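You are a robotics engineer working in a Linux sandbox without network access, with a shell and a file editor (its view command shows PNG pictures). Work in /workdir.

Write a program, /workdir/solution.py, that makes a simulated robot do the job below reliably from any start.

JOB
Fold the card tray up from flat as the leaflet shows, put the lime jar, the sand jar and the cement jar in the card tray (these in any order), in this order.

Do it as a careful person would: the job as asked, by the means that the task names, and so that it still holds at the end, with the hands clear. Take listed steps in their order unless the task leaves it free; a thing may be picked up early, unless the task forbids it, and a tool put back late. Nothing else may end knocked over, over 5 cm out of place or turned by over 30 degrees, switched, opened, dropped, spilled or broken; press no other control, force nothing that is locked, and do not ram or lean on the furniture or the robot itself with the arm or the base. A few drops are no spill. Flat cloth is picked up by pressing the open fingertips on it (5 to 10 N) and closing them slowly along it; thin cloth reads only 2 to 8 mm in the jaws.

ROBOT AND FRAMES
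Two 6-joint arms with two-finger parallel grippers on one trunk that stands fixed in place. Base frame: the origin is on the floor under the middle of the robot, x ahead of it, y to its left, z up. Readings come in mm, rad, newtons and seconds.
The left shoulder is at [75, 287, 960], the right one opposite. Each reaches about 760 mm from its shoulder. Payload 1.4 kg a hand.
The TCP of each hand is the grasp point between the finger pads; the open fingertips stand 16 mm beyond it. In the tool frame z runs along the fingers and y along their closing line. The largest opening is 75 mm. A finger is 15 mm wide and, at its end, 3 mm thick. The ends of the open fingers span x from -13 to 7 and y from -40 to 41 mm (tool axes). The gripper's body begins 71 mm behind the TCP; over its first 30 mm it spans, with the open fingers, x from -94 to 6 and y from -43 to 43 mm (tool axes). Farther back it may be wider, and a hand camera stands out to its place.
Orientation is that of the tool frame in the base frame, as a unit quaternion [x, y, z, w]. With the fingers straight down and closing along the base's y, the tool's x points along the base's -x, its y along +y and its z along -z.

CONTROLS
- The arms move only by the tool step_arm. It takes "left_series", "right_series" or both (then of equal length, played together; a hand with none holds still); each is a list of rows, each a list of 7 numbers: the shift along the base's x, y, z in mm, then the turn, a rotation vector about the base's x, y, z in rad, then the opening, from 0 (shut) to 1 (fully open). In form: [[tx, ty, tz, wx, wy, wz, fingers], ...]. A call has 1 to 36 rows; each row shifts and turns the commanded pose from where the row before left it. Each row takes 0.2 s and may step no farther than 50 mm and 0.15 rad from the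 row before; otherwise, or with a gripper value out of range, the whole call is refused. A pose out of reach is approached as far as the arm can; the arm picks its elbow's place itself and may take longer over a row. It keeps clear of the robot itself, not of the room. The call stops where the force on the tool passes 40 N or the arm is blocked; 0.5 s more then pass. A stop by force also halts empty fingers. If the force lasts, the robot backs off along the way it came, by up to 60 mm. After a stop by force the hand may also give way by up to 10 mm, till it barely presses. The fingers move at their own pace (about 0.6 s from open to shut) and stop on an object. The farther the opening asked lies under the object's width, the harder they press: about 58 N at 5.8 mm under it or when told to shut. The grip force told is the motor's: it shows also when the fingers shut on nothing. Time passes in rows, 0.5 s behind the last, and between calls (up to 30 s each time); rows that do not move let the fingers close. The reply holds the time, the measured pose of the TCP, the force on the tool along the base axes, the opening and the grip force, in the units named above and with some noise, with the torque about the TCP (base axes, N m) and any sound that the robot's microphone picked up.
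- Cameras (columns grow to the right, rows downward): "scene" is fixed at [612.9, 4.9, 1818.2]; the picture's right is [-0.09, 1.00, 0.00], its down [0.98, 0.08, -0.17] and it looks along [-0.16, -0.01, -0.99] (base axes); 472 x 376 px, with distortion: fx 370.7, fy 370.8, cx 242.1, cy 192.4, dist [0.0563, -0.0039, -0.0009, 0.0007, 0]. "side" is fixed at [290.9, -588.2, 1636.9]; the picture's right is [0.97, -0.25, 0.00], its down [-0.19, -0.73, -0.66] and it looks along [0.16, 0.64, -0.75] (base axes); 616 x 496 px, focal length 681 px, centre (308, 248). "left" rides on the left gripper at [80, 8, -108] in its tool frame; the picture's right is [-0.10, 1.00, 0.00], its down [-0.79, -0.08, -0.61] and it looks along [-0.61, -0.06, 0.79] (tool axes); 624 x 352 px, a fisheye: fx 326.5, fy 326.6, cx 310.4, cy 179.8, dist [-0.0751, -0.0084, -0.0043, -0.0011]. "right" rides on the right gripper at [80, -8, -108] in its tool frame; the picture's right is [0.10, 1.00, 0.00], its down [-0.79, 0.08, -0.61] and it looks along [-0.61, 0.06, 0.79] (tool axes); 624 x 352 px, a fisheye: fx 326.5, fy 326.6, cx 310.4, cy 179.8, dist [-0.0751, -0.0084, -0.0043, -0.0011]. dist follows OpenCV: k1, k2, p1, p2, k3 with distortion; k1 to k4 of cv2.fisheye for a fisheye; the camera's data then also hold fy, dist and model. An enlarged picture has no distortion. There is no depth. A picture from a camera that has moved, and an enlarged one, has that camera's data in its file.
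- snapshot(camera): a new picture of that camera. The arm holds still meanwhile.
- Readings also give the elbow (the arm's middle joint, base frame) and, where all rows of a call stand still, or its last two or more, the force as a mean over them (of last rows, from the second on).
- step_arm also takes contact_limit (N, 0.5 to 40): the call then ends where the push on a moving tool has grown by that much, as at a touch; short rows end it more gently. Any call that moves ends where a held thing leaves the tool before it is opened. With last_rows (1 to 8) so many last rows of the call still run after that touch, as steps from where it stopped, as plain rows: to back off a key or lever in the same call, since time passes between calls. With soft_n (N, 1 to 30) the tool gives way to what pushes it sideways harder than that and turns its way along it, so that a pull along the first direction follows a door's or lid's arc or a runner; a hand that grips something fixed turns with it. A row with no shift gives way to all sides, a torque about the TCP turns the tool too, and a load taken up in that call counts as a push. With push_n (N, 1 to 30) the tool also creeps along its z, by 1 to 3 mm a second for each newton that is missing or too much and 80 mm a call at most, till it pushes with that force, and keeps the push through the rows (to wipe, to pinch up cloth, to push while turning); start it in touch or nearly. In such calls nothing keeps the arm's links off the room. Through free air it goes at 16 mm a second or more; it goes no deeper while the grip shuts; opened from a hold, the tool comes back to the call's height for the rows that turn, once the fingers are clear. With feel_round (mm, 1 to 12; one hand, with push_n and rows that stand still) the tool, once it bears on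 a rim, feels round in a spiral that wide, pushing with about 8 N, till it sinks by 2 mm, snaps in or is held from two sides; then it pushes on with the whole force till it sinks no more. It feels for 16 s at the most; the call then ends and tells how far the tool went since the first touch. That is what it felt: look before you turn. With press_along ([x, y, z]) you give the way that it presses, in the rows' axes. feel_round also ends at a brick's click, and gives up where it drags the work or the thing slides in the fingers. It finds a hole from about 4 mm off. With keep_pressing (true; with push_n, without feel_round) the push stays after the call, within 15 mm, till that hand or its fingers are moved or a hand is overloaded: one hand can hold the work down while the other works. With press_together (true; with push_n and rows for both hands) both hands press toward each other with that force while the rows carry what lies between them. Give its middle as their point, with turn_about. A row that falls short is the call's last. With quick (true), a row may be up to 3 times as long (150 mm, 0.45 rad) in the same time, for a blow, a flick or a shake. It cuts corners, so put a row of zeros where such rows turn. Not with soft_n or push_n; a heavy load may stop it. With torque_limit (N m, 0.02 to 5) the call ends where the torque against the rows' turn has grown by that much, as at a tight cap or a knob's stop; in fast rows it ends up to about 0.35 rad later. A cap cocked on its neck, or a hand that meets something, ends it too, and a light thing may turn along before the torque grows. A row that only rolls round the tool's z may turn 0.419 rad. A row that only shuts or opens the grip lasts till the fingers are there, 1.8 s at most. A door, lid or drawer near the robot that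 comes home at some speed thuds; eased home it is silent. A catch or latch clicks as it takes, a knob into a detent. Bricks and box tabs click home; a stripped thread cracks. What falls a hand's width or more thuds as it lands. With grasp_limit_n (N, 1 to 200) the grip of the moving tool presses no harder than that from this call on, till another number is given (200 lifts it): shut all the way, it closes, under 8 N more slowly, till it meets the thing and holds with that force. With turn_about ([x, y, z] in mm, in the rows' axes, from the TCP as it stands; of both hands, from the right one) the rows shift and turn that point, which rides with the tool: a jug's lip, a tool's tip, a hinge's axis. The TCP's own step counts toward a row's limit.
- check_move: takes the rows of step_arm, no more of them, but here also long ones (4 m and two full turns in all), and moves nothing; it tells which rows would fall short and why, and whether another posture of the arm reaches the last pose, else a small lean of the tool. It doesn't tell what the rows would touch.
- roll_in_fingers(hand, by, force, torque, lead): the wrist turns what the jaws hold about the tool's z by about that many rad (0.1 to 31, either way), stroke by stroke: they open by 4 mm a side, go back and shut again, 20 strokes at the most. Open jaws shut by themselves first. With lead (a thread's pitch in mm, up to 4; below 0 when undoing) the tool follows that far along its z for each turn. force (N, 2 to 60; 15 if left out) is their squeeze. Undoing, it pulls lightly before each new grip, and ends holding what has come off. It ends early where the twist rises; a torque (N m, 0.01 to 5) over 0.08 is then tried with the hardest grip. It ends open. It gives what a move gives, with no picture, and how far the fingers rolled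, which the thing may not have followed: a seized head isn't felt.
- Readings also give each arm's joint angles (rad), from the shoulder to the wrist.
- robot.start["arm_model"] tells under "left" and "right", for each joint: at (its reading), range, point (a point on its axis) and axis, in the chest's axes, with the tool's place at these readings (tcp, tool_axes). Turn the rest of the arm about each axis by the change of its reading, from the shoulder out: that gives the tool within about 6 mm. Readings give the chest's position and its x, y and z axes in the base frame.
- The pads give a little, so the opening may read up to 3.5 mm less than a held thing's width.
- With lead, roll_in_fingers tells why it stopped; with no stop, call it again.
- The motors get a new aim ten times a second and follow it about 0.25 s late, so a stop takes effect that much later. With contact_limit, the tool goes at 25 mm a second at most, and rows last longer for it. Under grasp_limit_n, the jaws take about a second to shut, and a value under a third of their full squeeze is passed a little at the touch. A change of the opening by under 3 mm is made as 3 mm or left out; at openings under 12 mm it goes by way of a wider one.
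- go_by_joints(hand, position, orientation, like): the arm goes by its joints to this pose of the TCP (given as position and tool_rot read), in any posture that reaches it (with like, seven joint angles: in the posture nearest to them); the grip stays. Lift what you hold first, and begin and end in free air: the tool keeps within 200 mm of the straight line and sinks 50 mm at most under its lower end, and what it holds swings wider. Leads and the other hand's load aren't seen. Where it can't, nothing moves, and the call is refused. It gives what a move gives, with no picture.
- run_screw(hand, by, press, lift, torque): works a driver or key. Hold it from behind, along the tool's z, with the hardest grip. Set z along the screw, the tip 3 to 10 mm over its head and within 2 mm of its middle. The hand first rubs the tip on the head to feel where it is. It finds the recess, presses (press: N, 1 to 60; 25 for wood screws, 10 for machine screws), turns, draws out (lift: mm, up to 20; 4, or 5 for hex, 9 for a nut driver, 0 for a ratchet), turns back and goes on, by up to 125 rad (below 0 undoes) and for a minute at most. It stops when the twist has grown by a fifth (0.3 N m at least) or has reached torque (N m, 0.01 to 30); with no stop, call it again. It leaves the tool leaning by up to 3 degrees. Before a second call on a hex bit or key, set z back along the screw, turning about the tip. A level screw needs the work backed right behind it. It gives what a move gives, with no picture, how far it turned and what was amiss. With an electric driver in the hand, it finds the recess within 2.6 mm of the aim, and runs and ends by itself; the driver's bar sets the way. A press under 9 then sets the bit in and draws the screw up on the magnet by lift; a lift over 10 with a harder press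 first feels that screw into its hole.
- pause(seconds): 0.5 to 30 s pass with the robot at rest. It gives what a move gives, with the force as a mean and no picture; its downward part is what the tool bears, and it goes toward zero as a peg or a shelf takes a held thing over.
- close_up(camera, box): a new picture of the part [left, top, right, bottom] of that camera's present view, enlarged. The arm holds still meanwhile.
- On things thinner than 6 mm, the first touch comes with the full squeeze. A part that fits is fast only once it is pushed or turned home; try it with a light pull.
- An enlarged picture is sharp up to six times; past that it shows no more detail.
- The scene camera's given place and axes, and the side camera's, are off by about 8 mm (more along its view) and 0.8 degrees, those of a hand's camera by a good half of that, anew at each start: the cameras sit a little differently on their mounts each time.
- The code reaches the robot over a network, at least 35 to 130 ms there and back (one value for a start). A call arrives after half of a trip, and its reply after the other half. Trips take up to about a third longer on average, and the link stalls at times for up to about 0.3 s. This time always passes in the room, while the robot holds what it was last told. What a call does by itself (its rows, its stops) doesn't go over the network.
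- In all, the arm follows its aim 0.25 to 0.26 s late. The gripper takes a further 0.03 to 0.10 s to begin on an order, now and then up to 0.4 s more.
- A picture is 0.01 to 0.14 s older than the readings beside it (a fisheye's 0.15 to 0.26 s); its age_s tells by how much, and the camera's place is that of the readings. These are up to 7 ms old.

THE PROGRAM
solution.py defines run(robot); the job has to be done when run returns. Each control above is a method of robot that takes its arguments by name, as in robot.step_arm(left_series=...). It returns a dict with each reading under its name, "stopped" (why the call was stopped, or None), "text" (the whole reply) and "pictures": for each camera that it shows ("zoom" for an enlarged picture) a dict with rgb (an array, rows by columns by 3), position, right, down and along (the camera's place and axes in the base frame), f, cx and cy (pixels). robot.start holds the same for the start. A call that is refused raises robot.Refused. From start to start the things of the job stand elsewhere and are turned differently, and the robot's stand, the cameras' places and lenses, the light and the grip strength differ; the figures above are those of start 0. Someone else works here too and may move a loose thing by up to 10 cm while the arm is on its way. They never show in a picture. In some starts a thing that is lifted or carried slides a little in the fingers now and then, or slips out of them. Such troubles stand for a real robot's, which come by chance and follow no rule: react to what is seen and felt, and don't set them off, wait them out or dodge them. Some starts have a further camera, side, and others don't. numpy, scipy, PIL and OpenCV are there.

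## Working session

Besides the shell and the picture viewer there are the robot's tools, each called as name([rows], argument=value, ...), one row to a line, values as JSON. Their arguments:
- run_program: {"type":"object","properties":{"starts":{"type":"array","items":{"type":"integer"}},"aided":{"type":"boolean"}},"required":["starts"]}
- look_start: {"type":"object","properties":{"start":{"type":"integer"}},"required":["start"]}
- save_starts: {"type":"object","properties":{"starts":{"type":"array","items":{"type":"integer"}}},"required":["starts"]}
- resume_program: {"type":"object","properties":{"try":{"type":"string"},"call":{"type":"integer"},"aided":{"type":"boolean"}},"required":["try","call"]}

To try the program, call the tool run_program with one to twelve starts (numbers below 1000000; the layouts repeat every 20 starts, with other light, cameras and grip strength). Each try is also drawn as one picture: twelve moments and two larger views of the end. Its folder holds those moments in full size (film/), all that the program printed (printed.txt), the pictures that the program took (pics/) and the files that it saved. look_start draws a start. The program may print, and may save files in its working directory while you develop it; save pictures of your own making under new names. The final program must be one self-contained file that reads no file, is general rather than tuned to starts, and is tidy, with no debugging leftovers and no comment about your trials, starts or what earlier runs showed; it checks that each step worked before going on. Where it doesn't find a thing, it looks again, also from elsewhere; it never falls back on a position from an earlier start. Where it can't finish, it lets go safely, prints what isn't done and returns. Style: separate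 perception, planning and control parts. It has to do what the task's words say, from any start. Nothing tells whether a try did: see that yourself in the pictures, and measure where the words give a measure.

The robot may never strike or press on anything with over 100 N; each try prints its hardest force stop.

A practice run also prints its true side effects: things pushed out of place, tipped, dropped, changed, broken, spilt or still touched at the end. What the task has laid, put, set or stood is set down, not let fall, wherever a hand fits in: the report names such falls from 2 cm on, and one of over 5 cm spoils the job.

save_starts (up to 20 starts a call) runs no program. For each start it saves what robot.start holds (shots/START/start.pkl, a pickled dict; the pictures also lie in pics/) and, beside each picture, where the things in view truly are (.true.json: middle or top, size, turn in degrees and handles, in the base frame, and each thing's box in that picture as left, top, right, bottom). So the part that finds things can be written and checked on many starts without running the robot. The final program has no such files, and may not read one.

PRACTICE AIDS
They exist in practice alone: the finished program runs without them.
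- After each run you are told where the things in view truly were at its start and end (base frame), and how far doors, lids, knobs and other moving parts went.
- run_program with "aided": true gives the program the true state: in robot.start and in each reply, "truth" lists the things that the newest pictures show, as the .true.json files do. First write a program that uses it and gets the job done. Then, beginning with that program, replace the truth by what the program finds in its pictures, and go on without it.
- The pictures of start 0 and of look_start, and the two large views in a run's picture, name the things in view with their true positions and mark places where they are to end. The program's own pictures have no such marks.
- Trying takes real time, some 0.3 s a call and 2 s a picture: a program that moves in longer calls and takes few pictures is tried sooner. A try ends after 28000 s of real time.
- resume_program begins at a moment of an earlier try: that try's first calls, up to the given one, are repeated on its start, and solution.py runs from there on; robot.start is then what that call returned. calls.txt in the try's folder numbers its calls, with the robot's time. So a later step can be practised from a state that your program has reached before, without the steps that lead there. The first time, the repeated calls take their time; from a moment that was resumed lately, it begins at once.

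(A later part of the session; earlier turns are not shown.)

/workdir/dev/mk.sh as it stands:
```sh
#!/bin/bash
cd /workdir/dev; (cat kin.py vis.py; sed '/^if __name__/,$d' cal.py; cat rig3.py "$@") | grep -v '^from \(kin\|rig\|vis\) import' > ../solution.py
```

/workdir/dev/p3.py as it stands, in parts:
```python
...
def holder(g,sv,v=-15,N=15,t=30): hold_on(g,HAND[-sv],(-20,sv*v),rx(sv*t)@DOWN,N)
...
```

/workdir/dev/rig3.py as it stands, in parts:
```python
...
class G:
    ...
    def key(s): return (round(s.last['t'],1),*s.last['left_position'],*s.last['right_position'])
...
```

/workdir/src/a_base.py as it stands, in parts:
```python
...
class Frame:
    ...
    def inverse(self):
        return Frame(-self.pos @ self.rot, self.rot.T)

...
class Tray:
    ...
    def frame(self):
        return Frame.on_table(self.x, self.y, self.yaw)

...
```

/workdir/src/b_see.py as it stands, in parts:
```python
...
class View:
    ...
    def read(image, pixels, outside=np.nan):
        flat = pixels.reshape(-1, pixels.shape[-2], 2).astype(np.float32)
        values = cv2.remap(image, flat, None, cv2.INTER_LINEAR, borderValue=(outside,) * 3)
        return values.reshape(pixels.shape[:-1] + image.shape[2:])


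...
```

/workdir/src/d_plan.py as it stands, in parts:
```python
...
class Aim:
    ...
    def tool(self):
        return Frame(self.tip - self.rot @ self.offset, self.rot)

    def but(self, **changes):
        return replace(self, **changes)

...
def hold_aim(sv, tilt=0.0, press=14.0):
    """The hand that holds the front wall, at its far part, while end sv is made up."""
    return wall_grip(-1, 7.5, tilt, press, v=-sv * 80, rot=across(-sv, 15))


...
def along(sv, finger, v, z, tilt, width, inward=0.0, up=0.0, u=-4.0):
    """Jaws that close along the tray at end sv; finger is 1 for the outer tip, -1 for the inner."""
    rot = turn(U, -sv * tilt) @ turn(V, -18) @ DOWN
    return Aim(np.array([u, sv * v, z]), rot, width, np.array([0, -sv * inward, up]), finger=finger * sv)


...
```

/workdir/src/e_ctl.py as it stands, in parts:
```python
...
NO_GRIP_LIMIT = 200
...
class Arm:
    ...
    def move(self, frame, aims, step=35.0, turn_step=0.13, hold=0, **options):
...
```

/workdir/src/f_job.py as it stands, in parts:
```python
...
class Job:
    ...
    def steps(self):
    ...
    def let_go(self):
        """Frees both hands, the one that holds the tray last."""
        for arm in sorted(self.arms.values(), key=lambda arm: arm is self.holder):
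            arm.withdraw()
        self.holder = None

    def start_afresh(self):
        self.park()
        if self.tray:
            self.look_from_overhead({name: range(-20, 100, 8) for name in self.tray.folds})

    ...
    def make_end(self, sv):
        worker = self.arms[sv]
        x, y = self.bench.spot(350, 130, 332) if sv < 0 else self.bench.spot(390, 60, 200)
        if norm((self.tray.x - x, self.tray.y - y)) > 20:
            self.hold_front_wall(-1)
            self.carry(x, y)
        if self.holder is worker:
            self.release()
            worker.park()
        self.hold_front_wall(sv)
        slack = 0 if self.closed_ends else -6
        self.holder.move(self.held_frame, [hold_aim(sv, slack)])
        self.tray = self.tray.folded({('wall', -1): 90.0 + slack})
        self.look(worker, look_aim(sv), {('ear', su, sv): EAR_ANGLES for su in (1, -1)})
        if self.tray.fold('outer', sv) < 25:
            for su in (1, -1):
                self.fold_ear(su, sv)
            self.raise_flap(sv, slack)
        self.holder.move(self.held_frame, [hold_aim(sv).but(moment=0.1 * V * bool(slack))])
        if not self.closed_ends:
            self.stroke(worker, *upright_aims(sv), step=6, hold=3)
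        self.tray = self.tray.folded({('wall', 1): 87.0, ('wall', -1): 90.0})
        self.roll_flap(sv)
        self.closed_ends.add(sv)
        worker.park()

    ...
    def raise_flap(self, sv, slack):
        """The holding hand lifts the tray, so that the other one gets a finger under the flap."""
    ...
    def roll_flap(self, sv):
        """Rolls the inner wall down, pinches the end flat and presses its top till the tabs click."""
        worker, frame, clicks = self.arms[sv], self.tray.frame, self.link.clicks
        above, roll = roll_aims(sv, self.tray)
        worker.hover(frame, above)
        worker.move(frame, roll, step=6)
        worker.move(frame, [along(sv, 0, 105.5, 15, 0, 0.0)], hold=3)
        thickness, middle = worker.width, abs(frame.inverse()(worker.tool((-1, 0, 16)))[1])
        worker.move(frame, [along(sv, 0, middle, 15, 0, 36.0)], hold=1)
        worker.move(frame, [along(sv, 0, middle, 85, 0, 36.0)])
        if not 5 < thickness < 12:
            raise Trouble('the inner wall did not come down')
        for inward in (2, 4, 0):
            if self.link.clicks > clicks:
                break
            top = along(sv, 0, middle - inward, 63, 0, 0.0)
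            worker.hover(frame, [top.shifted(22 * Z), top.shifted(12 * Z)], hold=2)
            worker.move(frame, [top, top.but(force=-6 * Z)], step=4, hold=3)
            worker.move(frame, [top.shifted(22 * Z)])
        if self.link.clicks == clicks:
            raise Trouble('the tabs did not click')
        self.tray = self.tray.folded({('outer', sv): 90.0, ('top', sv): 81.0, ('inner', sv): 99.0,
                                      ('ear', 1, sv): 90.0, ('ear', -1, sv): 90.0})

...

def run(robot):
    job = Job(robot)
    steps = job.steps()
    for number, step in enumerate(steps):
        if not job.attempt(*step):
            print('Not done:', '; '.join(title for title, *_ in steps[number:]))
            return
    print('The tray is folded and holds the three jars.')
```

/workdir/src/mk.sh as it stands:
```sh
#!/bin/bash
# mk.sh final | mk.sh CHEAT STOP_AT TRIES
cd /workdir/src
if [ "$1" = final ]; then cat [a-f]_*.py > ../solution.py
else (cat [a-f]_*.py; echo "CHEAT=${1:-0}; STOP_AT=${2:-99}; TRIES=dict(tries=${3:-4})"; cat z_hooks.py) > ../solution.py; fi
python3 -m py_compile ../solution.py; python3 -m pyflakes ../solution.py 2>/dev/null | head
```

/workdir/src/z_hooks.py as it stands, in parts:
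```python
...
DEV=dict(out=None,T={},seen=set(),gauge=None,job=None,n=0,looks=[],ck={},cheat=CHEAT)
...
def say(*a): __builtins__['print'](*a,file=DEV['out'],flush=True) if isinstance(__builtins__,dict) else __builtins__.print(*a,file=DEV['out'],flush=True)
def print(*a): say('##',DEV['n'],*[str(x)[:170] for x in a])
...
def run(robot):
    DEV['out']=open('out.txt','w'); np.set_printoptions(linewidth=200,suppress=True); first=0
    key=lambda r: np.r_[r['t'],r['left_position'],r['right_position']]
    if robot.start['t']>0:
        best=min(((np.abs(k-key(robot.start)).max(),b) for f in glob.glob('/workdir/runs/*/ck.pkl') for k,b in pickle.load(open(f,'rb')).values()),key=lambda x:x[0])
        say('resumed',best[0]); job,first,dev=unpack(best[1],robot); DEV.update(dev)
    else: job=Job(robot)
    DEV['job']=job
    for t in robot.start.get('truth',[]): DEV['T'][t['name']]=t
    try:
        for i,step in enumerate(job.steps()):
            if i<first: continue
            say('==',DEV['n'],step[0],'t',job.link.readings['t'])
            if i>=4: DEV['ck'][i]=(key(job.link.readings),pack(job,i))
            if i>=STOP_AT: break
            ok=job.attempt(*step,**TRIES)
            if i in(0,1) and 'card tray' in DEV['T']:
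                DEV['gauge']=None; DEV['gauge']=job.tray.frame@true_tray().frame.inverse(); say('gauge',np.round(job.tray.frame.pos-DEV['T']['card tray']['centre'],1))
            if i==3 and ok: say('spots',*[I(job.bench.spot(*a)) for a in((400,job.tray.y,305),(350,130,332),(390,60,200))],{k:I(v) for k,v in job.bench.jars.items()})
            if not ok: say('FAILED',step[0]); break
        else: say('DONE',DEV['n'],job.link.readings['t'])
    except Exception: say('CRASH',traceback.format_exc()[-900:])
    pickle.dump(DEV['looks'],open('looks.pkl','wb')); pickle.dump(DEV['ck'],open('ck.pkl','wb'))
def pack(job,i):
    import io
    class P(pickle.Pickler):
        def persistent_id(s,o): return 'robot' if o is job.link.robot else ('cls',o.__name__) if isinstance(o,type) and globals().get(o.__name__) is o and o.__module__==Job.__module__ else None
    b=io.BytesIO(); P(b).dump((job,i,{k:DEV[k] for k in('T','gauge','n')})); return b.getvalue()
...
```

```bash
cd /workdir; cat runs/061_start8/out.txt | cut -c1-200
```

```text
resumed 0.20000000000004547
== 213 make up the right end t 359.3
L 215 [400,178,1] F=74 B=86 rbe=-19 lbe=-20 | err [ 1.7 -0.5  0.4] F=74 B=85 rbe=-20 lbe=-20
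 . 216 take_wall l [-72,80,77] d[1,0,2] F[0,-1,-1] w61.7/0 | tray [-2,0,0,0] F=74 B=85 rbe=-20 lbe=-20
 . 217 take_wall l [-75,80,26] d[-2,0,-1] F[-1,0,-2] w61.7/0 | tray [-2,0,0,0] F=74 B=85 rbe=-20 lbe=-20
 . 218 take_wall l [-66,81,8] d[0,1,-1] F[1,1,0] w2.6/17 | tray [-1,0,0,0] F=90 B=85 rbe=-20 lbe=-20
 . 219 carry l [-66,80,9] d[0,0,-1] F[0,0,1] w2.6/17 | tray [-1,0,0,0] F=90 B=85 rbe=-20 lbe=-20
 . 220 carry l [-63,80,9] d[3,0,0] F[-1,2,-4] w2.6/17 | tray [1,-1,0,0] F=90 B=85 rbe=-20 lbe=-20
 . 221 make_end l [-63,78,9] d[4,-2,0] F[-2,0,-14] w2.6/17 | tray [0,-1,-1,0] F=83 B=85 rbe=-20 lbe=-20
L 223 [349,188,0] F=83 B=85 rbe=-20 lbe=-19 | err [-1.   2.4  0.6] F=83 B=85? rbe=-20 lbe=-20
 . 224 fold_ear r [107,-158,70] d[0,1,0] F[-1,-1,-1] w0.0/39 | tray [1,-2,-1,0] F=83 B=85 rbe=-20 lbe=-20
 . 226 fold_ear r [49,-81,34] d[5,-1,2] F[1,3,0] w0.0/38 | tray [1,-1,0,0] F=83 B=79 rbe=146 lbe=-20?
 . 227 fold_ear r [32,-126,91] d[0,-1,1] F[0,0,1] w0.0/39 | tray [1,-1,0,0] F=83 B=79 rbe=80 lbe=-20?
L 229 [350,189,0] F=82 B=80 rbe=76 lbe=-19 | err [-0.5  2.1 -0.2] F=83 B=79? rbe=80 lbe=-20
 . 230 fold_ear r [-110,-159,69] d[-1,-1,-1] F[1,0,-2] w0.0/36 | tray [0,-2,0,0] F=83 B=79 rbe=80? lbe=-20
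 . 232 fold_ear r [-45,-77,34] d[1,4,2] F[-1,0,-1] w0.0/36 | tray [0,-2,0,0] F=83 B=79 rfe=149 rbe=80 lbe=-20?
 . 233 fold_ear r [-32,-125,91] d[1,1,1] F[1,1,3] w0.0/36 | tray [0,-2,0,0] F=83 B=79? rfe=82 rbe=80 lbe=-20
L 235 [352,189,0] F=82 B=79 rfe=75 rbe=80 lbe=-19 | err [ 1.9  2.  -0.5] F=83 B=79? rfe=82 rbe=80 lbe=-20
 . 236 raise_flap l [-71,79,42] d[-1,1,-1] F[-2,0,2] w2.6/17 | tray [-7,-1,1,13] F=71 B=79? rfe=82 rbe=80 lbe=-20
 . 237 raise_flap r [-25,-244,27] d[0,0,-1] F[0,0,-1] w75.0/0 | tray [-7,-1,1,14] F=71 B=79? rfe=82 rbe=80 lbe=-20?
 . 238 raise_flap r [-26,-223,11] d[-1,-8,-3] F[0,1,2] w75.0/0 | tray [-7,1,0,14] F=71 B=79? rfe=82 rbe=80 lbe=-19
 . 239 raise_flap l [-71,80,9] d[-1,2,0] F[-1,0,-18] w2.6/17 | tray [-7,0,1,0] F=84 B=79? rfe=82 rbe=80 ro=7 rt=3 ri=3 lbe=-19
 . 240 raise_flap r [-17,-167,83] d[-2,0,1] F[2,3,2] w75.0/0 | tray [-5,1,1,0] F=84 B=79? rfe=82 rbe=80 ro=48 rt=9 ri=8 lbe=-19
 . 241 raise_flap r [-7,-80,80] d[1,-2,0] F[0,3,-2] w49.9/1 | tray [-5,1,2,0] F=84 B=79 rfe=108 rbe=100 ro=92 rt=47 ri=12 lbe=-19?
 . 242 raise_flap r [-7,-189,151] d[1,1,1] F[1,0,2] w75.0/0 | tray [-5,1,2,0] F=84 B=79? rfe=82 rbe=80 ro=48 rt=22 lbe=-19
L 244 [346,194,1] F=84 B=79 rfe=83 rbe=83 ro=47 rt=14 ri=11 lbe=-19 | err [-1.8  4.4 -0.4] F=84 B=79 rfe=82? rbe=80 ro=48 rt=22 lbe=-19
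 . 245 make_end l [-62,76,8] d[-1,2,-1] F[0,0,-13] w2.6/17 | tray [2,-4,0,0] F=90 B=79 rfe=82? rbe=80 ro=47 rt=22 lbe=-19
 . 246 make_end r [98,-92,77] d[-2,0,-1] F[3,1,-1] w0.0/38 | tray [2,-4,0,0] F=90 B=79 rfe=87 rbe=80 ro=47 rt=22 lbe=-19?
 . 247 make_end r [77,-93,42] d[2,-1,0] F[-3,-2,0] w0.0/39 | tray [1,-4,-1,0] F=90 B=90 rfe=87 rbe=87 ro=46 rt=22 lbe=-19?
 . 248 make_end r [82,-93,129] d[2,-1,-1] F[5,3,2] w0.0/39 | tray [1,-4,-1,0] F=90 B=86 rfe=87? rbe=83 ro=46 rt=22 lbe=-19
 . 249 roll_flap r [-3,-189,92] d[1,-1,0] F[-1,0,0] w56.0/0 | tray [1,-4,-1,0] F=90 B=86? rfe=87 rbe=83 ro=46 rt=22 lbe=-19
 . 251 roll_flap r [-2,-95,23] d[2,0,8] F[3,5,-3] w18.1/6 | tray [2,-3,0,0] F=90 B=86 rfe=90 rbe=90 ro=90 rt=78 ri=88 lbe=-19?
 . 252 roll_flap r [-2,-107,23] d[2,-2,8] F[0,0,-2] w8.4/50 | tray [2,-2,0,0] F=90 B=86 rfe=90 rbe=90 ro=90 rt=69 ri=111 lbe=-19?
 . 253 roll_flap r [1,-102,21] d[5,6,6] F[-2,0,-1] w36.5/0 | tray [2,-2,0,0] F=90 B=86 rfe=90 rbe=89 ro=88 rt=70 ri=85 lbe=-19?
 . 254 roll_flap r [-3,-106,84] d[1,1,-1] F[0,1,2] w36.4/0 | tray [1,-3,0,0] F=91 B=86 rfe=88 rbe=84 ro=51 rt=53 ri=58 lbe=-19?
 . 255 roll_flap r [-3,-104,75] d[1,1,0] F[-1,-1,-1] w0.0/34 | tray [1,-3,0,0] F=91 B=86 rfe=88 rbe=84 ro=51 rt=53 ri=58 lbe=-19?
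 . 256 roll_flap r [-3,-104,66] d[1,2,3] F[-1,-1,-8] w0.0/34 | tray [1,-3,0,0] F=91 B=86 rfe=88 rbe=85 ro=50 rt=57 ri=63 lbe=-19?
 . 257 roll_flap r [-3,-107,84] d[1,-1,-1] F[-4,-6,0] w0.0/34 | tray [1,-3,0,0] F=91 B=86 rfe=88 rbe=84 ro=49 rt=53 ri=58 lbe=-19?
 . 258 roll_flap r [-4,-103,75] d[0,0,0] F[-1,-1,0] w0.0/34 | tray [1,-3,0,0] F=91 B=86 rfe=88 rbe=84 ro=49 rt=53 ri=58 lbe=-19?
 . 259 roll_flap r [-3,-100,67] d[1,3,4] F[-1,1,-7] w0.0/34 | tray [1,-3,-1,0] F=91 B=86 rfe=88 rbe=85 ro=50 rt=57 ri=63 lbe=-19?
 . 260 roll_flap r [-5,-102,83] d[-1,1,-2] F[-2,-1,0] w0.0/34 | tray [1,-3,-1,0] F=91 B=86 rfe=88 rbe=84 ro=49 rt=53 ri=58 lbe=-19?
 . 261 roll_flap r [-4,-107,74] d[0,1,-1] F[0,-1,-1] w0.0/34 | tray [1,-3,-1,0] F=91 B=86 rfe=88 rbe=84 ro=49 rt=53 ri=58 lbe=-19?
 . 262 roll_flap r [-3,-104,66] d[1,3,3] F[0,0,-5] w0.0/35 | tray [1,-3,-1,0] F=91 B=86 rfe=88 rbe=85 ro=49 rt=57 ri=63 lbe=-19?
 . 263 roll_flap r [-5,-107,87] d[-1,1,2] F[4,8,1] w0.0/34 | tray [1,-3,-1,0] F=91 B=86 rfe=88 rbe=84 ro=48 rt=53 ri=58 lbe=-19?
## 263 make up the right end: the tabs did not click
FAILED make up the right end
```

```bash
cd /workdir; grep -n "def close_end" -A26 dev/p5.py | cut -c1-190; grep -n "def press_top\|def seat" -A12 dev/p5.py | cut -c1-190
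```

```text
83:def close_end(g,sv,log=False):
84-    h=HAND[sv]; P=lambda s,z,t,w=56,Fs=0,Fz=0: E(sv,-1,s,z,t,w,Fs,Fz,-4)
85-    g.hover(**{h:[P(185,140,25),P(180,92,25)]})
86-    path=[P(150,90,25,56,-1),P(125,92,25,56,-2.5),P(97,90,25,56,-3,-1.5),P(76,82,22,56,-2.5,-4),P(71,64,12,52,-1,-7),P(72,48,4,44,0,-8),P(76,33,0,37,1,-7),P(85,18,0,28,1,-4),P(95,14,0,17,
87-    for k,w in enumerate(path): g.go(f'c{k}' if log else '',**{h:w},step=6)
88-    g.go('pinch',**{h:P(104,14,0,0,0,-2)},hold=3)
89-    g.go(**{h:P(90,14,0,30)},hold=1); g.go('off',**{h:P(90,100,0,30)})
90-def ear2(g,su,sv,top=148,a0=0,r=34,z=40):
91-    h=HAND[sv]; H=np.array([su*66.5,sv*105,z]); e=sv*V; n=-su*U; ax=np.cross(e,n)
92-    def P(a,w=0,M=0,dz=0):
93-        d=cosd(a)*e+sind(a)*n; return W(H+r*d+dz*Z,frame(-Z,su*d),w,O,0,M*ax)
94-    g.hover(**{h:[P(a0,70,0,70),P(a0,70,0,30)]})
95-    g.go(**{h:P(a0,70)},step=10)
96-    g.go('epinch',**{h:[P(a0,w) for w in (55,40,25,10,0)]},hold=3)
97-    g.go('ear',**{h:[P(a,0,.2) for a in np.linspace(a0+10,top,14)]},hold=4)
98-    g.go('eback',**{h:[P(a) for a in np.linspace(top-10,90,5)]},hold=1)
99-    g.go(**{h:P(90,20)},hold=2); g.go('eoff',**{h:P(90,20,0,50)})
100-def brace(g,o,w):
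101-    a=g.held; F=w.F*[1,1,0]; return a.but(F=a.F-F,M=a.M-np.cross(w.p-a.p,F)[2]/1000*Z)
102-def both(g,tag,h,ws,o=None,**k):
103-    o=o or {'left':'right','right':'left'}[h]; L=[]; a=g.aim(h); st=k.pop('step',8)
104-    for w in ws:
105-        a=a.on(w.side); d=rv(w.R@a.R.T); n=int(np.ceil(max(1,np.linalg.norm(w.p-a.p)/st,np.linalg.norm(d)/.1,np.linalg.norm(w.F-a.F)/2,abs(w.w-a.w)/6)))
106-        L+=[W(a.p+f*(w.p-a.p),rotm(d*f)@a.R,a.w+f*(w.w-a.w),a.F+f*(w.F-a.F),w.side) for f in np.arange(1,n+1)/n]; a=w
107-    g.go(tag,**{h:L,o:[brace(g,o,w) for w in L]},**k)
108-def ear3(g,su,sv,gap=26,t=22,z=32,r=42,log=False):
109-    h=HAND[sv]; R=rx(-sv*t)@rz(-sv*90)@DOWN; side=-np.sign(R[0,1]*su); g.held=g.aim(HAND[-sv])
```

```bash
cd /workdir; python3 - <<'E'
s=open('src/f_job.py').read()
s=s.replace("""            self.raise_flap(sv, slack)
        self.holder.move(self.held_frame, [hold_aim(sv).but(moment=0.1 * V * bool(slack))])
        if not self.closed_ends:
""","""            self.raise_flap(sv, slack)
        self.close_end(sv)

    def close_end(self, sv):
        worker = self.arms[sv]
        self.holder.move(self.held_frame, [hold_aim(sv).but(moment=0.1 * V * (not self.closed_ends))])
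        if not self.closed_ends:
""")
a=s.index("        worker.move(frame, [along(sv, 0, 105.5, 15, 0, 0.0)], hold=3)"); b=s.index("        if self.link.clicks == clicks:")
s=s[:a]+'''        middle = 105.5
        for squeeze in (8, 14, 20):
            worker.move(frame, [along(sv, 0, middle, 22, 0, 0.0)], hold=6, grasp_limit_n=squeeze)
            middle = abs(frame.inverse()(worker.tool((-1, 0, 16)))[1])
            worker.move(frame, [along(sv, 0, middle, 9, 0, 0.0, up=-1.2 * squeeze)], step=4, hold=3)
            worker.move(frame, [along(sv, 0, middle, 12, 0, 0.0)])
            worker.move(frame, [along(sv, 0, middle, 22, 0, 20.0)], hold=2, grasp_limit_n=NO_GRIP_LIMIT)
            if self.link.clicks > clicks:
                break
        worker.move(frame, [along(sv, 0, middle, z, 0, 36.0) for z in (22, 90)])
'''+s[b:]
open('src/f_job.py','w').write(s)
s=open('src/z_hooks.py').read()
s=s.replace("""def run(robot):
""","""key=lambda r: np.r_[r['t'],r['left_position'],r['right_position']]
def mark(name):
    f=getattr(Job,name)
    def g(self,*a):
        say('=',DEV['n'],name,*a); DEV['ck'][DEV['n']]=(key(self.link.readings),pack(self,(DEV['i'],name,a))); return f(self,*a)
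    setattr(Job,name,g)
mark('close_end')
def run(robot):
""").replace("""    key=lambda r: np.r_[r['t'],r['left_position'],r['right_position']]
    if robot""","    if robot")
s=s.replace("""    try:
        for i,step in enumerate(job.steps()):
            if i<first: continue
""","""    try:
        if isinstance(first,tuple):
            DEV['i'],name,a=first; first=DEV['i']+1
            try: getattr(job,name)(*a)
            except Trouble as e: print(e); job.let_go(); first=DEV['i'] if TRIES['tries']>1 else 99; job.start_afresh()
        for i,step in enumerate(job.steps()):
            if i<first: continue
            DEV['i']=i
""").replace("DEV['ck'][i]=","DEV['ck'][DEV['n']]=")
open('src/z_hooks.py','w').write(s)
E
bash src/mk.sh 1 99 1
```

```text
(no output)
```

resume_program(try="060_start8", call=213, aided=true)

```text
start 8: the program ran to its end; ended at 677 s after 142 calls; force stops 0; side effects: none; picture: runs/062_start8/film.png
truly, at the start (base frame, mm): card tray middle [365.0, 180.0, 741.0], turned -90.0 degrees; lime jar middle [323.0, -140.0, 777.0], turned -90.0 degrees; card tray inside top [369.0, 180.0, 743.0], turned -90.0 degrees; sand jar middle [405.0, -140.0, 777.0], turned -90.0 degrees; cement jar middle [487.0, -140.0, 777.0], turned -90.0 degrees; jar tray middle [405.0, -140.0, 745.0], turned -90.0 degrees; card tray front wall middle [269.0, 180.0, 741.0], turned to 0.0 degrees (shut 90.0, open 0.0); card tray right inner wall middle [365.0, -22.0, 741.0], turned to 0.0 degrees (shut 90.0, open 0.0); card tray right front ear middle [271.0, 45.0, 741.0], turned to 0.0 degrees (shut 90.0, open 0.0); card tray right wall top middle [365.0, 10.0, 741.0], turned to 0.0 degrees (shut 90.0, open 0.0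); card tray right outer wall middle [365.0, 42.0, 741.0], turned to 0.0 degrees (shut 90.0, open 0.0); card tray back wall middle [461.0, 180.0, 741.0], turned to 0.0 degrees (shut 90.0, open 0.0); card tray left front ear middle [271.0, 315.0, 741.0], turned to 0.0 degrees (shut 90.0, open 0.0); card tray left outer wall middle [365.0, 318.0, 741.0], turned to 0.0 degrees (shut 90.0, open 0.0); card tray right back ear middle [459.0, 45.0, 741.0], turned to 0.0 degrees (shut 90.0, open 0.0); card tray left wall top middle [365.0, 350.0, 741.0], turned to 0.0 degrees (shut 90.0, open 0.0)
truly, at the end (base frame, mm): card tray middle [411.0, 90.0, 741.0], turned -89.0 degrees; lime jar middle [412.0, 31.0, 776.0], turned -44.0 degrees; card tray inside top [415.0, 90.0, 743.0], turned -89.0 degrees; sand jar middle [411.0, 143.0, 776.0], turned -44.0 degrees; cement jar middle [412.0, 84.0, 776.0], turned -44.0 degrees; card tray left wall top middle [409.0, 195.0, 800.0], turned to 81.6 degrees (shut 90.0, open 0.0); card tray left front ear middle [372.0, 195.0, 769.0], turned to 89.6 degrees (shut 90.0, open 0.0); card tray left outer wall middle [409.0, 199.0, 771.0], turned to 89.6 degrees (shut 90.0, open 0.0); card tray left inner wall middle [409.0, 192.0, 772.0], turned to 97.6 degrees (shut 90.0, open 0.0); jar tray middle [405.0, -140.0, 745.0], turned -90.0 degrees; card tray left back ear middle [446.0, 196.0, 770.0], turned to 89.6 degrees (shut 90.0, open 0.0)
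truly, parts that move: card tray front wall turns from 90 (shut) to 0 (open) degrees: 0 at the start, 0 to 90.5 on the way, 90.2 at the end; card tray right inner wall turns from 90 (shut) to 0 (open) degrees: 0 at the start, -0.1 to 107.4 on the way, 99.1 at the end; card tray right front ear turns from 90 (shut) to 0 (open) degrees: 0 at the start, 0 to 148.9 on the way, 89.6 at the end; card tray right wall top turns from 90 (shut) to 0 (open) degrees: 0 at the start, -0.1 to 93 on the way, 80.1 at the end; card tray right outer wall turns from 90 (shut) to 0 (open) degrees: 0 at the start, 0 to 91.5 on the way, 89.6 at the end; card tray back wall turns from 90 (shut) to 0 (open) degrees: 0 at the start, 0 to 92 on the way, 89.3 at the end; card tray left front ear turns from 90 (shut) to 0 (open) degrees: 0 at the start, 0 to 143.9 on the way, 89.6 at the end; card tray left outer wall turns from 90 (shut) to 0 (open) degrees: 0 at the start, 0 to 90.4 on the way, 89.6 at the end
```

```bash
cd /workdir; sed -n '/close_end -1/,$p' runs/062_start8/out.txt | cut -c1-200
```

```text
= 244 close_end -1
 . 245 close_end l [-62,74,10] d[1,1,1] F[1,-1,-13] w2.1/50 | tray [3,-3,0,0] F=90 B=79 rfe=82? rbe=81 ro=47 rt=23 lbe=-19
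 . 246 close_end r [99,-92,78] d[-1,0,0] F[1,1,0] w0.0/39 | tray [3,-3,0,0] F=90 B=79 rfe=87 rbe=81 ro=47 rt=23 lbe=-19?
 . 247 close_end r [75,-94,41] d[0,-2,-1] F[-3,-1,1] w0.0/39 | tray [2,-3,0,0] F=90 B=92 rfe=87 rbe=88 ro=46 rt=23 lbe=-19?
 . 248 close_end r [83,-92,130] d[3,0,0] F[2,0,1] w0.0/39 | tray [2,-3,0,0] F=90 B=86 rfe=87? rbe=83 ro=46 rt=23 lbe=-19
 . 249 roll_flap r [-3,-187,92] d[1,-1,0] F[-1,0,-2] w56.0/0 | tray [2,-3,0,0] F=90 B=86? rfe=87 rbe=83 ro=46 rt=23 lbe=-19
 . 251 roll_flap r [-3,-95,22] d[1,0,7] F[1,2,-4] w18.4/12 | tray [2,-3,0,0] F=90 B=86 rfe=90 rbe=90 ro=90 rt=80 ri=88 lbe=-19?
 . 252 roll_flap r [-2,-105,22] d[2,0,0] F[0,-1,0] w18.1/11 | tray [2,-3,0,0] F=90 B=86 rfe=90 rbe=90 ro=90 rt=80 ri=88 lbe=-19?
 . 253 roll_flap r [-2,-103,22] d[2,3,13] F[1,1,-15] w18.1/10 | tray [2,-3,0,0] F=90 B=86 rfe=90 rbe=90 ro=90 rt=80 ri=88 lbe=-19?
 . 254 roll_flap r [-3,-104,20] d[1,1,8] F[5,8,-3] w18.1/10 | tray [2,-3,0,0] F=90 B=86 rfe=90 rbe=90 ro=90 rt=80 ri=88 lbe=-19?
 . 255 roll_flap r [-2,-105,22] d[2,1,0] F[0,0,1] w18.8/2 | tray [2,-3,0,0] F=90 B=86 rfe=90 rbe=90 ro=89 rt=82 ri=86 lbe=-19?
 . 256 roll_flap r [-3,-106,22] d[1,0,0] F[0,0,0] w16.1/8 | tray [2,-3,0,0] F=90 B=86 rfe=90 rbe=90 ro=90 rt=75 ri=95 lbe=-19?
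 . 257 roll_flap r [-3,-103,10] d[1,3,1] F[-1,-1,-19] w13.8/11 | tray [2,-3,0,0] F=90 B=86 rfe=90 rbe=90 ro=90 rt=70 ri=105 lbe=-19?
 . 258 roll_flap r [-3,-110,7] d[1,-5,-5] F[4,6,2] w9.0/16 | tray [2,-3,0,0] F=90 B=86 rfe=90 rbe=90 ro=90 rt=73 ri=107 lbe=-19?
 . 259 roll_flap r [-2,-105,23] d[2,0,1] F[0,0,1] w20.0/0 | tray [2,-3,0,0] F=90 B=86 rfe=90 rbe=90 ro=90 rt=75 ri=104 lbe=-19?
 . 260 roll_flap r [-2,-109,23] d[2,-3,1] F[0,0,1] w8.8/31 | tray [2,-3,0,0] F=90 B=86 rfe=90 rbe=90 ro=90 rt=77 ri=104 lbe=-19?
  ! 261 heard: click, click
 . 261 roll_flap r [-2,-107,21] d[2,2,12] F[-1,-1,-30] w8.8/31 | tray [2,-3,0,0] F=90 B=87 rfe=90 rbe=90 ro=90 rt=80 ri=100 lbe=-19?
 . 262 roll_flap r [-2,-109,22] d[2,-1,10] F[0,-1,-3] w8.8/30 | tray [2,-3,0,0] F=90 B=87 rfe=90 rbe=90 ro=90 rt=80 ri=100 lbe=-19?
 . 263 roll_flap r [-1,-108,26] d[3,1,4] F[2,2,-1] w19.8/0 | tray [2,-3,0,0] F=90 B=88 rfe=90 rbe=90 ro=90 rt=80 ri=99 lbe=-19?
 . 264 roll_flap r [-3,-108,92] d[1,1,2] F[-3,-4,1] w35.8/0 | tray [2,-3,0,0] F=90 B=88 rfe=90 rbe=90 ro=90 rt=80 ri=99 lbe=-19?
 . 265 close_end r [-81,-614,244] d[1,-1,-1] F[2,-1,1] w74.7/0 | tray [2,-3,0,0] F=90 B=88 rfe=90 rbe=90? ro=90 rt=80 ri=99 lbe=-19
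== 265 make up the left end t 486.2
 . 266 carry l [-62,74,10] d[1,1,0] F[2,0,1] w2.1/50 | tray [2,-4,0,0] F=90 B=88 rfe=90 rbe=90? ro=90 rt=80 ri=99 lbe=-19
 . 267 carry l [-65,79,10] d[1,-1,1] F[1,-2,-1] w2.1/50 | tray [1,3,0,0] F=90 B=88 rfe=90 rbe=90? ro=90 rt=80 ri=99 lbe=-19
 . 268 release l [-65,79,10] d[1,-1,1] F[1,-1,-2] w2.1/50 | tray [1,3,0,0] F=90 B=88 rfe=90 rbe=90? ro=90 rt=80 ri=99 lbe=-19
 . 269 release l [-64,79,10] d[2,-1,1] F[0,0,-1] w50.5/0 | tray [1,3,0,0] F=90 B=88 rfe=90 rbe=90? ro=90 rt=80 ri=99 lbe=-19
 . 270 release l [-65,81,110] d[1,1,1] F[-1,0,1] w50.5/0 | tray [1,3,0,0] F=90 B=88 rfe=90 rbe=90? ro=90 rt=80 ri=99 lbe=-19
 . 271 make_end l [-118,409,246] d[2,-1,1] F[1,1,2] w73.5/0 | tray [1,3,0,0] F=90? B=88? rfe=90 rbe=90? ro=90? rt=80 ri=99? lbe=-19
L 273 [389,67,0] F=90 B=87 rfe=90 rbe=90 ro=88 rt=81 ri=99 lbe=-18 | err [-1.9  3.5 -0.2] F=90 B=88 rfe=90 rbe=90 ro=90 rt=80 ri=99 lbe=-19
 . 274 take_wall r [-69,-80,73] d[-3,0,-2] F[-1,-1,0] w61.7/0 | tray [2,-3,0,0] F=90 B=88 rfe=90 rbe=90 ro=90 rt=80 ri=99 lbe=-19
 . 275 take_wall r [-67,-78,29] d[0,2,2] F[0,0,-2] w61.7/0 | tray [2,-3,0,0] F=90 B=88 rfe=90 rbe=90 ro=90 rt=80 ri=99 lbe=-19
 . 276 take_wall r [-67,-79,10] d[-1,1,1] F[0,0,0] w2.1/50 | tray [0,-3,0,0] F=90 B=88 rfe=90 rbe=90 ro=90 rt=80 ri=99 lbe=-19
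 . 277 make_end r [-65,-78,11] d[1,2,2] F[-2,-5,-15] w2.1/50 | tray [-1,-3,0,0] F=90 B=88 rfe=90 rbe=90 ro=90 rt=80 ri=99 lbe=-19
L 279 [389,62,0] F=90 B=90 rfe=90 rbe=90 ro=90 rt=76 ri=100 lbe=-19 | err [ 1.4 -1.3  0. ] F=90 B=88 rfe=90 rbe=90 ro=90 rt=80 ri=99 lbe=-19?
 . 280 fold_ear l [106,160,69] d[1,1,-1] F[-1,-1,-1] w0.0/38 | tray [-1,1,0,0] F=90 B=88? rfe=90 rbe=90 ro=90 rt=80 ri=99 lbe=-19
 . 282 fold_ear l [41,80,33] d[-1,-1,1] F[3,-1,-1] w0.0/39 | tray [-1,1,0,0] F=90 B=89 rfe=90 rbe=90 ro=90 rt=80 ri=99 lbe=148
 . 283 fold_ear l [29,125,91] d[0,-1,1] F[1,0,2] w0.0/39 | tray [-1,1,0,0] F=90 B=89? rfe=90 rbe=90 ro=90 rt=80 ri=99 lbe=82
L 285 [391,60,0] F=90 B=89 rfe=90 rbe=90 ro=89 rt=76 ri=100 lbe=76 | err [ 3.2 -2.8 -0.3] F=90 B=89? rfe=90 rbe=90 ro=90 rt=80 ri=99 lbe=82
 . 286 fold_ear l [-106,159,68] d[-2,0,-2] F[0,0,-3] w0.0/36 | tray [-3,3,0,0] F=90 B=89? rfe=90 rbe=90 ro=90 rt=80 ri=99 lbe=82?
 . 288 fold_ear l [-37,78,35] d[3,-3,3] F[-3,0,0] w0.0/36 | tray [-3,3,0,0] F=90 B=89? rfe=90 rbe=90 ro=90 rt=80 ri=99 lfe=144 lbe=82
 . 289 fold_ear l [-28,126,91] d[0,0,1] F[0,1,1] w0.0/36 | tray [-3,3,0,0] F=90 B=89? rfe=90 rbe=90 ro=90 rt=80 ri=99 lfe=79 lbe=82
L 291 [391,62,0] F=90 B=90 rfe=90 rbe=90 ro=88 rt=76 ri=100 lfe=76 lbe=81 | err [ 2.7 -1.6  0.2] F=90 B=89? rfe=90 rbe=90 ro=90 rt=80 ri=99 lfe=79 lbe=82
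 . 292 raise_flap r [-70,-74,43] d[-1,1,0] F[-1,0,1] w2.1/50 | tray [-3,2,0,1] F=90 B=89? rfe=90 rbe=90 ro=90 rt=80 ri=99 lfe=79 lbe=82
 . 293 raise_flap l [-26,244,27] d[-1,0,-1] F[0,0,-1] w75.0/0 | tray [-3,2,0,1] F=90 B=89? rfe=90 rbe=90 ro=90 rt=80 ri=99 lfe=79 lbe=82
 . 294 raise_flap l [-27,219,13] d[-2,4,-1] F[-1,-1,1] w75.0/0 | tray [-3,0,0,1] F=90 B=89? rfe=90 rbe=90 ro=90 rt=80 ri=99 lfe=79 lbe=82
 . 295 raise_flap r [-68,-72,11] d[0,3,2] F[2,3,-14] w2.1/50 | tray [-3,1,0,0] F=90 B=89? rfe=90 rbe=90 ro=90 rt=80 ri=99 lfe=79 lbe=82 lo=9 lt=5 li=4
 . 296 raise_flap l [-18,167,83] d[-3,0,1] F[1,-1,1] w75.0/0 | tray [-2,0,-1,0] F=90 B=89? rfe=90 rbe=90 ro=90 rt=80 ri=99 lfe=86 lbe=85 lo=46 lt=13 li=7
 . 297 raise_flap l [-8,81,80] d[0,3,0] F[1,-3,-3] w49.7/0 | tray [-2,0,-1,0] F=90 B=89? rfe=90 rbe=90 ro=90 rt=80 ri=99 lfe=90 lbe=90 lo=90 lt=52 li=12
 . 298 raise_flap l [-8,190,150] d[0,0,0] F[1,1,4] w74.9/0 | tray [-2,0,-1,0] F=90 B=88 rfe=90 rbe=90 ro=90 rt=80 ri=99 lfe=90? lbe=90? lo=47 lt=25
L 300 [390,57,0] F=90 B=89 rfe=90 rbe=90 ro=88 rt=76 ri=100 lfe=82 lbe=83 lo=46 lt=15 li=13 | err [ 0.6 -3.7  0.3] F=90 B=88 rfe=90 rbe=90 ro=90 rt=80 ri=99 lfe=90? lbe=90? lo=47 lt=25
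= 300 close_end 1
 . 301 close_end r [-66,-69,11] d[1,2,2] F[1,2,-15] w2.1/49 | tray [-1,4,0,0] F=90 B=88 rfe=90 rbe=90 ro=90 rt=80 ri=99 lfe=90? lbe=90? lo=47 lt=25
 . 302 roll_flap l [-5,186,92] d[-1,0,0] F[0,0,-2] w55.9/0 | tray [-1,4,0,0] F=90 B=88? rfe=90 rbe=90 ro=90 rt=80 ri=99 lfe=87 lbe=85 lo=47 lt=25
  ! STOP 304 stopped in row 1 (left hand): the held thing left the tool; the commanded pose is now the measured one
 . 304 roll_flap l [-4,100,18] d[0,5,3] F[-1,0,0] w17.3/0 | tray [0,4,0,0] F=90 B=88? rfe=90 rbe=90 ro=90 rt=80 ri=99 lfe=90 lbe=90 lo=90 lt=77 li=102
  ! 305 heard: click, click
 . 305 roll_flap l [-6,108,21] d[-2,2,-1] F[-1,0,1] w9.2/10 | tray [-1,4,0,0] F=90 B=88? rfe=90 rbe=90 ro=90 rt=80 ri=99 lfe=90 lbe=90 lo=90 lt=80 li=101
 . 306 roll_flap l [-4,108,13] d[0,0,4] F[-1,1,-12] w9.3/9 | tray [-1,4,0,0] F=90 B=88? rfe=90 rbe=90 ro=90 rt=80 ri=99 lfe=90 lbe=90 lo=90 lt=82 li=98
 . 307 roll_flap l [-5,110,13] d[-1,2,1] F[-1,0,-1] w9.2/8 | tray [-1,4,0,0] F=90 B=88? rfe=90 rbe=90 ro=90 rt=80 ri=99 lfe=90 lbe=90 lo=90 lt=82 li=98
 . 308 roll_flap l [-3,107,23] d[1,0,1] F[0,-1,1] w20.2/0 | tray [-1,4,0,0] F=90 B=88? rfe=90 rbe=90 ro=90 rt=80 ri=99 lfe=90 lbe=90 lo=90 lt=82 li=98
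 . 309 roll_flap l [-3,108,90] d[1,0,0] F[1,0,3] w36.2/0 | tray [-1,4,0,0] F=90 B=88? rfe=90 rbe=90 ro=90 rt=80 ri=99 lfe=90 lbe=90 lo=90 lt=82 li=98
 . 310 close_end l [-123,410,245] d[0,-1,0] F[4,3,3] w75.0/0 | tray [-1,4,0,0] F=90 B=89 rfe=90 rbe=90 ro=90 rt=80 ri=99 lfe=90 lbe=90? lo=90 lt=82? li=98
== 310 put the jars in the tray t 601.1
 . 311 release r [-45,-47,33] d[21,24,24] F[3,2,1] w2.1/50 | tray [22,29,1,6] F=90 B=89 rfe=90 rbe=90 ro=90 rt=80 ri=99 lfe=90 lbe=90? lo=90 lt=82? li=98
 . 312 release r [-45,-47,33] d[21,24,24] F[0,1,0] w50.0/0 | tray [19,29,2,0] F=90 B=89 rfe=90 rbe=90 ro=90 rt=80 ri=99 lfe=90 lbe=90? lo=90? lt=82 li=98
 . 313 release r [-38,-40,142] d[28,31,33] F[2,2,3] w50.0/0 | tray [19,29,2,0] F=90 B=89 rfe=90 rbe=90 ro=90 rt=80 ri=99 lfe=90 lbe=90? lo=90? lt=82 li=98
 . 314 fill r [-89,-450,280] d[27,29,35] F[1,-1,1] w75.0/0 | tray [19,29,2,0] F=90? B=89? rfe=90? rbe=90? ro=90? rt=80? ri=99? lfe=90 lbe=90 lo=90 lt=82 li=98
L 315 [409,87,1] F=91 B=86 rfe=90 rbe=90 ro=90 rt=79 ri=99 lfe=87 lbe=86 lo=88 lt=79 li=99 | err [ 0.3  0.3 -0.1] F=90? B=89? rfe=90? rbe=90? ro=90? rt=80? ri=99? lfe=90 lbe=90 lo=90 lt=82 li=98
 . 317 move_jar r [-36,-258,105] d[-2,0,-1] F[1,0,-1] w69.0/0 | tray [0,0,0,0] F=90 B=89 rfe=90 rbe=90 ro=90 rt=80 ri=99 lfe=90 lbe=90? lo=90? lt=82 li=98
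J 318 sand [403,-144] [-1.3  0.1]
 . 319 move_jar r [-4,-224,51] d[2,1,1] F[2,3,-2] w69.0/0 | tray [0,0,0,0] F=90 B=89 rfe=90 rbe=90 ro=90 rt=80 ri=99 lfe=90 lbe=90? lo=90? lt=82 li=98
 . 320 move_jar r [-2,-224,52] d[4,1,1] F[0,0,-1] w43.8/50 | tray [0,0,0,0] F=90 B=89 rfe=90 rbe=90 ro=90 rt=80 ri=99 lfe=90 lbe=90? lo=90? lt=82 li=98
 . 321 move_jar r [-9,-226,131] d[-3,-1,-5] F[2,1,3] w43.8/50 | tray [0,0,0,0] F=90 B=89 rfe=90 rbe=90 ro=90 rt=80 ri=99 lfe=90 lbe=90? lo=90? lt=82 li=98
 . 322 move_jar r [0,59,128] d[0,-5,-6] F[2,0,1] w43.8/49 | tray [0,0,0,0] F=90 B=89 rfe=90? rbe=90 ro=90 rt=80 ri=99 lfe=90 lbe=90 lo=90 lt=82 li=98
 . 323 move_jar r [-3,64,62] d[-3,0,-2] F[5,5,1] w43.8/50 | tray [0,0,0,0] F=90 B=89 rfe=90 rbe=90? ro=90 rt=80 ri=99 lfe=90 lbe=90 lo=90 lt=82 li=98
 . 324 move_jar r [-2,64,48] d[-2,1,1] F[-3,-1,0] w43.8/50 | tray [0,0,0,0] F=90 B=89 rfe=90? rbe=90 ro=90 rt=80 ri=99 lfe=90 lbe=90 lo=90 lt=82 li=98
 . 325 move_jar r [-1,67,48] d[-1,3,0] F[0,-1,0] w63.8/0 | tray [0,0,0,0] F=90 B=89 rfe=90? rbe=90 ro=90 rt=80 ri=99 lfe=90 lbe=90 lo=90 lt=82 li=98
 . 326 move_jar r [3,69,127] d[3,6,7] F[-5,-5,1] w63.8/0 | tray [0,0,0,0] F=90 B=89 rfe=90? rbe=90 ro=90 rt=80 ri=99 lfe=90 lbe=90 lo=90 lt=82 li=98
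 . 327 fill r [-147,-498,253] d[3,5,8] F[-1,0,0] w72.8/0 | tray [0,0,0,0] F=90? B=89? rfe=90? rbe=90? ro=90? rt=80? ri=99? lfe=90 lbe=90 lo=90 lt=82 li=98
L 328 [409,86,1] F=91 B=86 rfe=90 rbe=90 ro=90 rt=78 ri=99 lfe=87 lbe=90 lo=88 lt=80 li=98 | err [ 0.4 -0.  -0.1] F=90? B=89? rfe=90? rbe=90? ro=90? rt=80? ri=99? lfe=90 lbe=90 lo=90 lt=82 li=98
 . 330 move_jar r [54,-253,110] d[0,-1,-1] F[2,1,2] w69.8/0 | tray [0,0,0,0] F=90 B=89 rfe=90 rbe=90 ro=90 rt=80 ri=99 lfe=90? lbe=90 lo=90? lt=82 li=98
J 331 cement [487,-141] [1.  2.2]
 . 332 move_jar r [77,-225,49] d[0,0,0] F[2,1,0] w69.8/0 | tray [0,0,0,0] F=90 B=89 rfe=90 rbe=90 ro=90 rt=80 ri=99 lfe=90? lbe=90 lo=90? lt=82 li=98
 . 333 move_jar r [80,-225,50] d[2,0,0] F[-1,1,-1] w43.9/50 | tray [0,0,0,0] F=90 B=89 rfe=90 rbe=90 ro=90 rt=80 ri=99 lfe=90? lbe=90 lo=90? lt=82 li=98
 . 334 move_jar r [74,-227,130] d[-4,-2,-4] F[1,0,3] w43.9/49 | tray [0,0,0,0] F=90 B=89 rfe=90 rbe=90 ro=90 rt=80 ri=99 lfe=90? lbe=90 lo=90? lt=82 li=98
 . 335 move_jar r [-3,3,128] d[-3,-3,-5] F[3,2,2] w43.8/49 | tray [0,0,0,0] F=90 B=89 rfe=90 rbe=90 ro=90 rt=80 ri=99 lfe=90 lbe=90? lo=90 lt=82 li=98
 . 336 move_jar r [-1,6,64] d[-1,1,1] F[-2,-3,0] w43.8/49 | tray [0,0,0,0] F=90 B=89 rfe=90 rbe=90 ro=90 rt=80 ri=99 lfe=90? lbe=90 lo=90 lt=82 li=98
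 . 337 move_jar r [-1,6,48] d[-1,0,1] F[-2,-1,-1] w43.8/49 | tray [0,0,0,0] F=90 B=89 rfe=90 rbe=90 ro=90 rt=80 ri=99 lfe=90? lbe=90 lo=90 lt=82 li=98
 . 338 move_jar r [0,6,48] d[0,0,2] F[-1,-1,-1] w63.8/0 | tray [0,0,0,0] F=90 B=89 rfe=90 rbe=90 ro=90 rt=80 ri=99 lfe=90? lbe=90 lo=90 lt=82 li=98
 . 339 move_jar r [2,9,124] d[2,4,5] F[2,3,2] w63.8/0 | tray [0,0,0,0] F=90 B=89 rfe=90? rbe=90 ro=90 rt=80 ri=99 lfe=90 lbe=90 lo=90 lt=82 li=98
 . 340 fill r [-147,-502,250] d[3,2,5] F[1,-1,2] w72.8/0 | tray [0,0,0,0] F=90? B=89? rfe=90? rbe=90? ro=90? rt=80? ri=99? lfe=90 lbe=90 lo=90 lt=82 li=98
L 341 [409,86,1] F=91 B=86 rfe=90 rbe=90 ro=90 rt=77 ri=99 lfe=86 lbe=90 lo=88 lt=80 li=98 | err [ 0.3  0.1 -0. ] F=90? B=89? rfe=90? rbe=90? ro=90? rt=80? ri=99? lfe=90 lbe=90 lo=90 lt=82 li=98
 . 343 move_jar r [-104,-241,115] d[-2,0,-1] F[4,3,0] w66.8/0 | tray [0,0,0,0] F=90 B=89 rfe=90 rbe=90 ro=90 rt=80 ri=99 lfe=90 lbe=90? lo=90? lt=82 li=98
J 344 lime [321,-144] [-0.8  0.5]
 . 345 move_jar r [-90,-225,50] d[1,0,1] F[-1,-1,-2] w66.8/0 | tray [0,0,0,0] F=90 B=89 rfe=90 rbe=90 ro=90 rt=80 ri=99 lfe=90 lbe=90? lo=90? lt=82 li=98
 . 346 move_jar r [-89,-225,50] d[2,1,1] F[0,1,-1] w43.9/50 | tray [0,0,0,0] F=90 B=89 rfe=90 rbe=90 ro=90 rt=80 ri=99 lfe=90 lbe=90? lo=90? lt=82 li=98
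 . 347 move_jar r [-90,-227,134] d[0,-1,0] F[0,1,3] w43.9/49 | tray [0,0,0,0] F=90 B=89 rfe=90 rbe=90 ro=90 rt=80 ri=99 lfe=90 lbe=90? lo=90? lt=82 li=98
 . 348 move_jar r [1,-53,132] d[1,0,0] F[4,4,2] w43.9/50 | tray [0,0,0,0] F=90 B=89 rfe=90 rbe=90 ro=90 rt=80 ri=99 lfe=90? lbe=90 lo=90 lt=82 li=98
 . 349 move_jar r [-2,-53,63] d[-2,0,0] F[-2,-1,0] w43.9/50 | tray [0,0,0,0] F=90 B=89 rfe=90 rbe=90 ro=90 rt=80 ri=99 lfe=90? lbe=90 lo=90 lt=82 li=98
 . 350 move_jar r [-1,-53,48] d[-1,0,2] F[-5,-4,-2] w43.9/49 | tray [0,0,0,0] F=90 B=89 rfe=90 rbe=90 ro=90 rt=80 ri=99 lfe=90? lbe=90 lo=90 lt=82 li=98
 . 351 move_jar r [-1,-53,48] d[-1,0,3] F[0,-1,-1] w63.9/0 | tray [0,0,0,0] F=90 B=89 rfe=90 rbe=90 ro=90 rt=80 ri=99 lfe=90? lbe=90 lo=90 lt=82 li=98
 . 352 move_jar r [0,-51,120] d[0,2,2] F[1,1,1] w63.9/0 | tray [0,0,0,0] F=90 B=89 rfe=90 rbe=90 ro=90 rt=80 ri=99 lfe=90? lbe=90 lo=90 lt=82 li=98
 . 353 fill r [-150,-502,248] d[0,1,3] F[2,-2,1] w72.9/0 | tray [0,0,0,0] F=90? B=89? rfe=90? rbe=90? ro=90? rt=80? ri=99? lfe=90 lbe=90 lo=90 lt=82 li=98
L 354 [409,86,1] F=91 B=86 rfe=90 rbe=90 ro=90 rt=76 ri=99 lfe=86 lbe=90 lo=88 lt=80 li=98 | err [ 0.4  0.  -0.1] F=90? B=89? rfe=90? rbe=90? ro=90? rt=80? ri=99? lfe=90 lbe=90 lo=90 lt=82 li=98
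DONE 355 676.3
```

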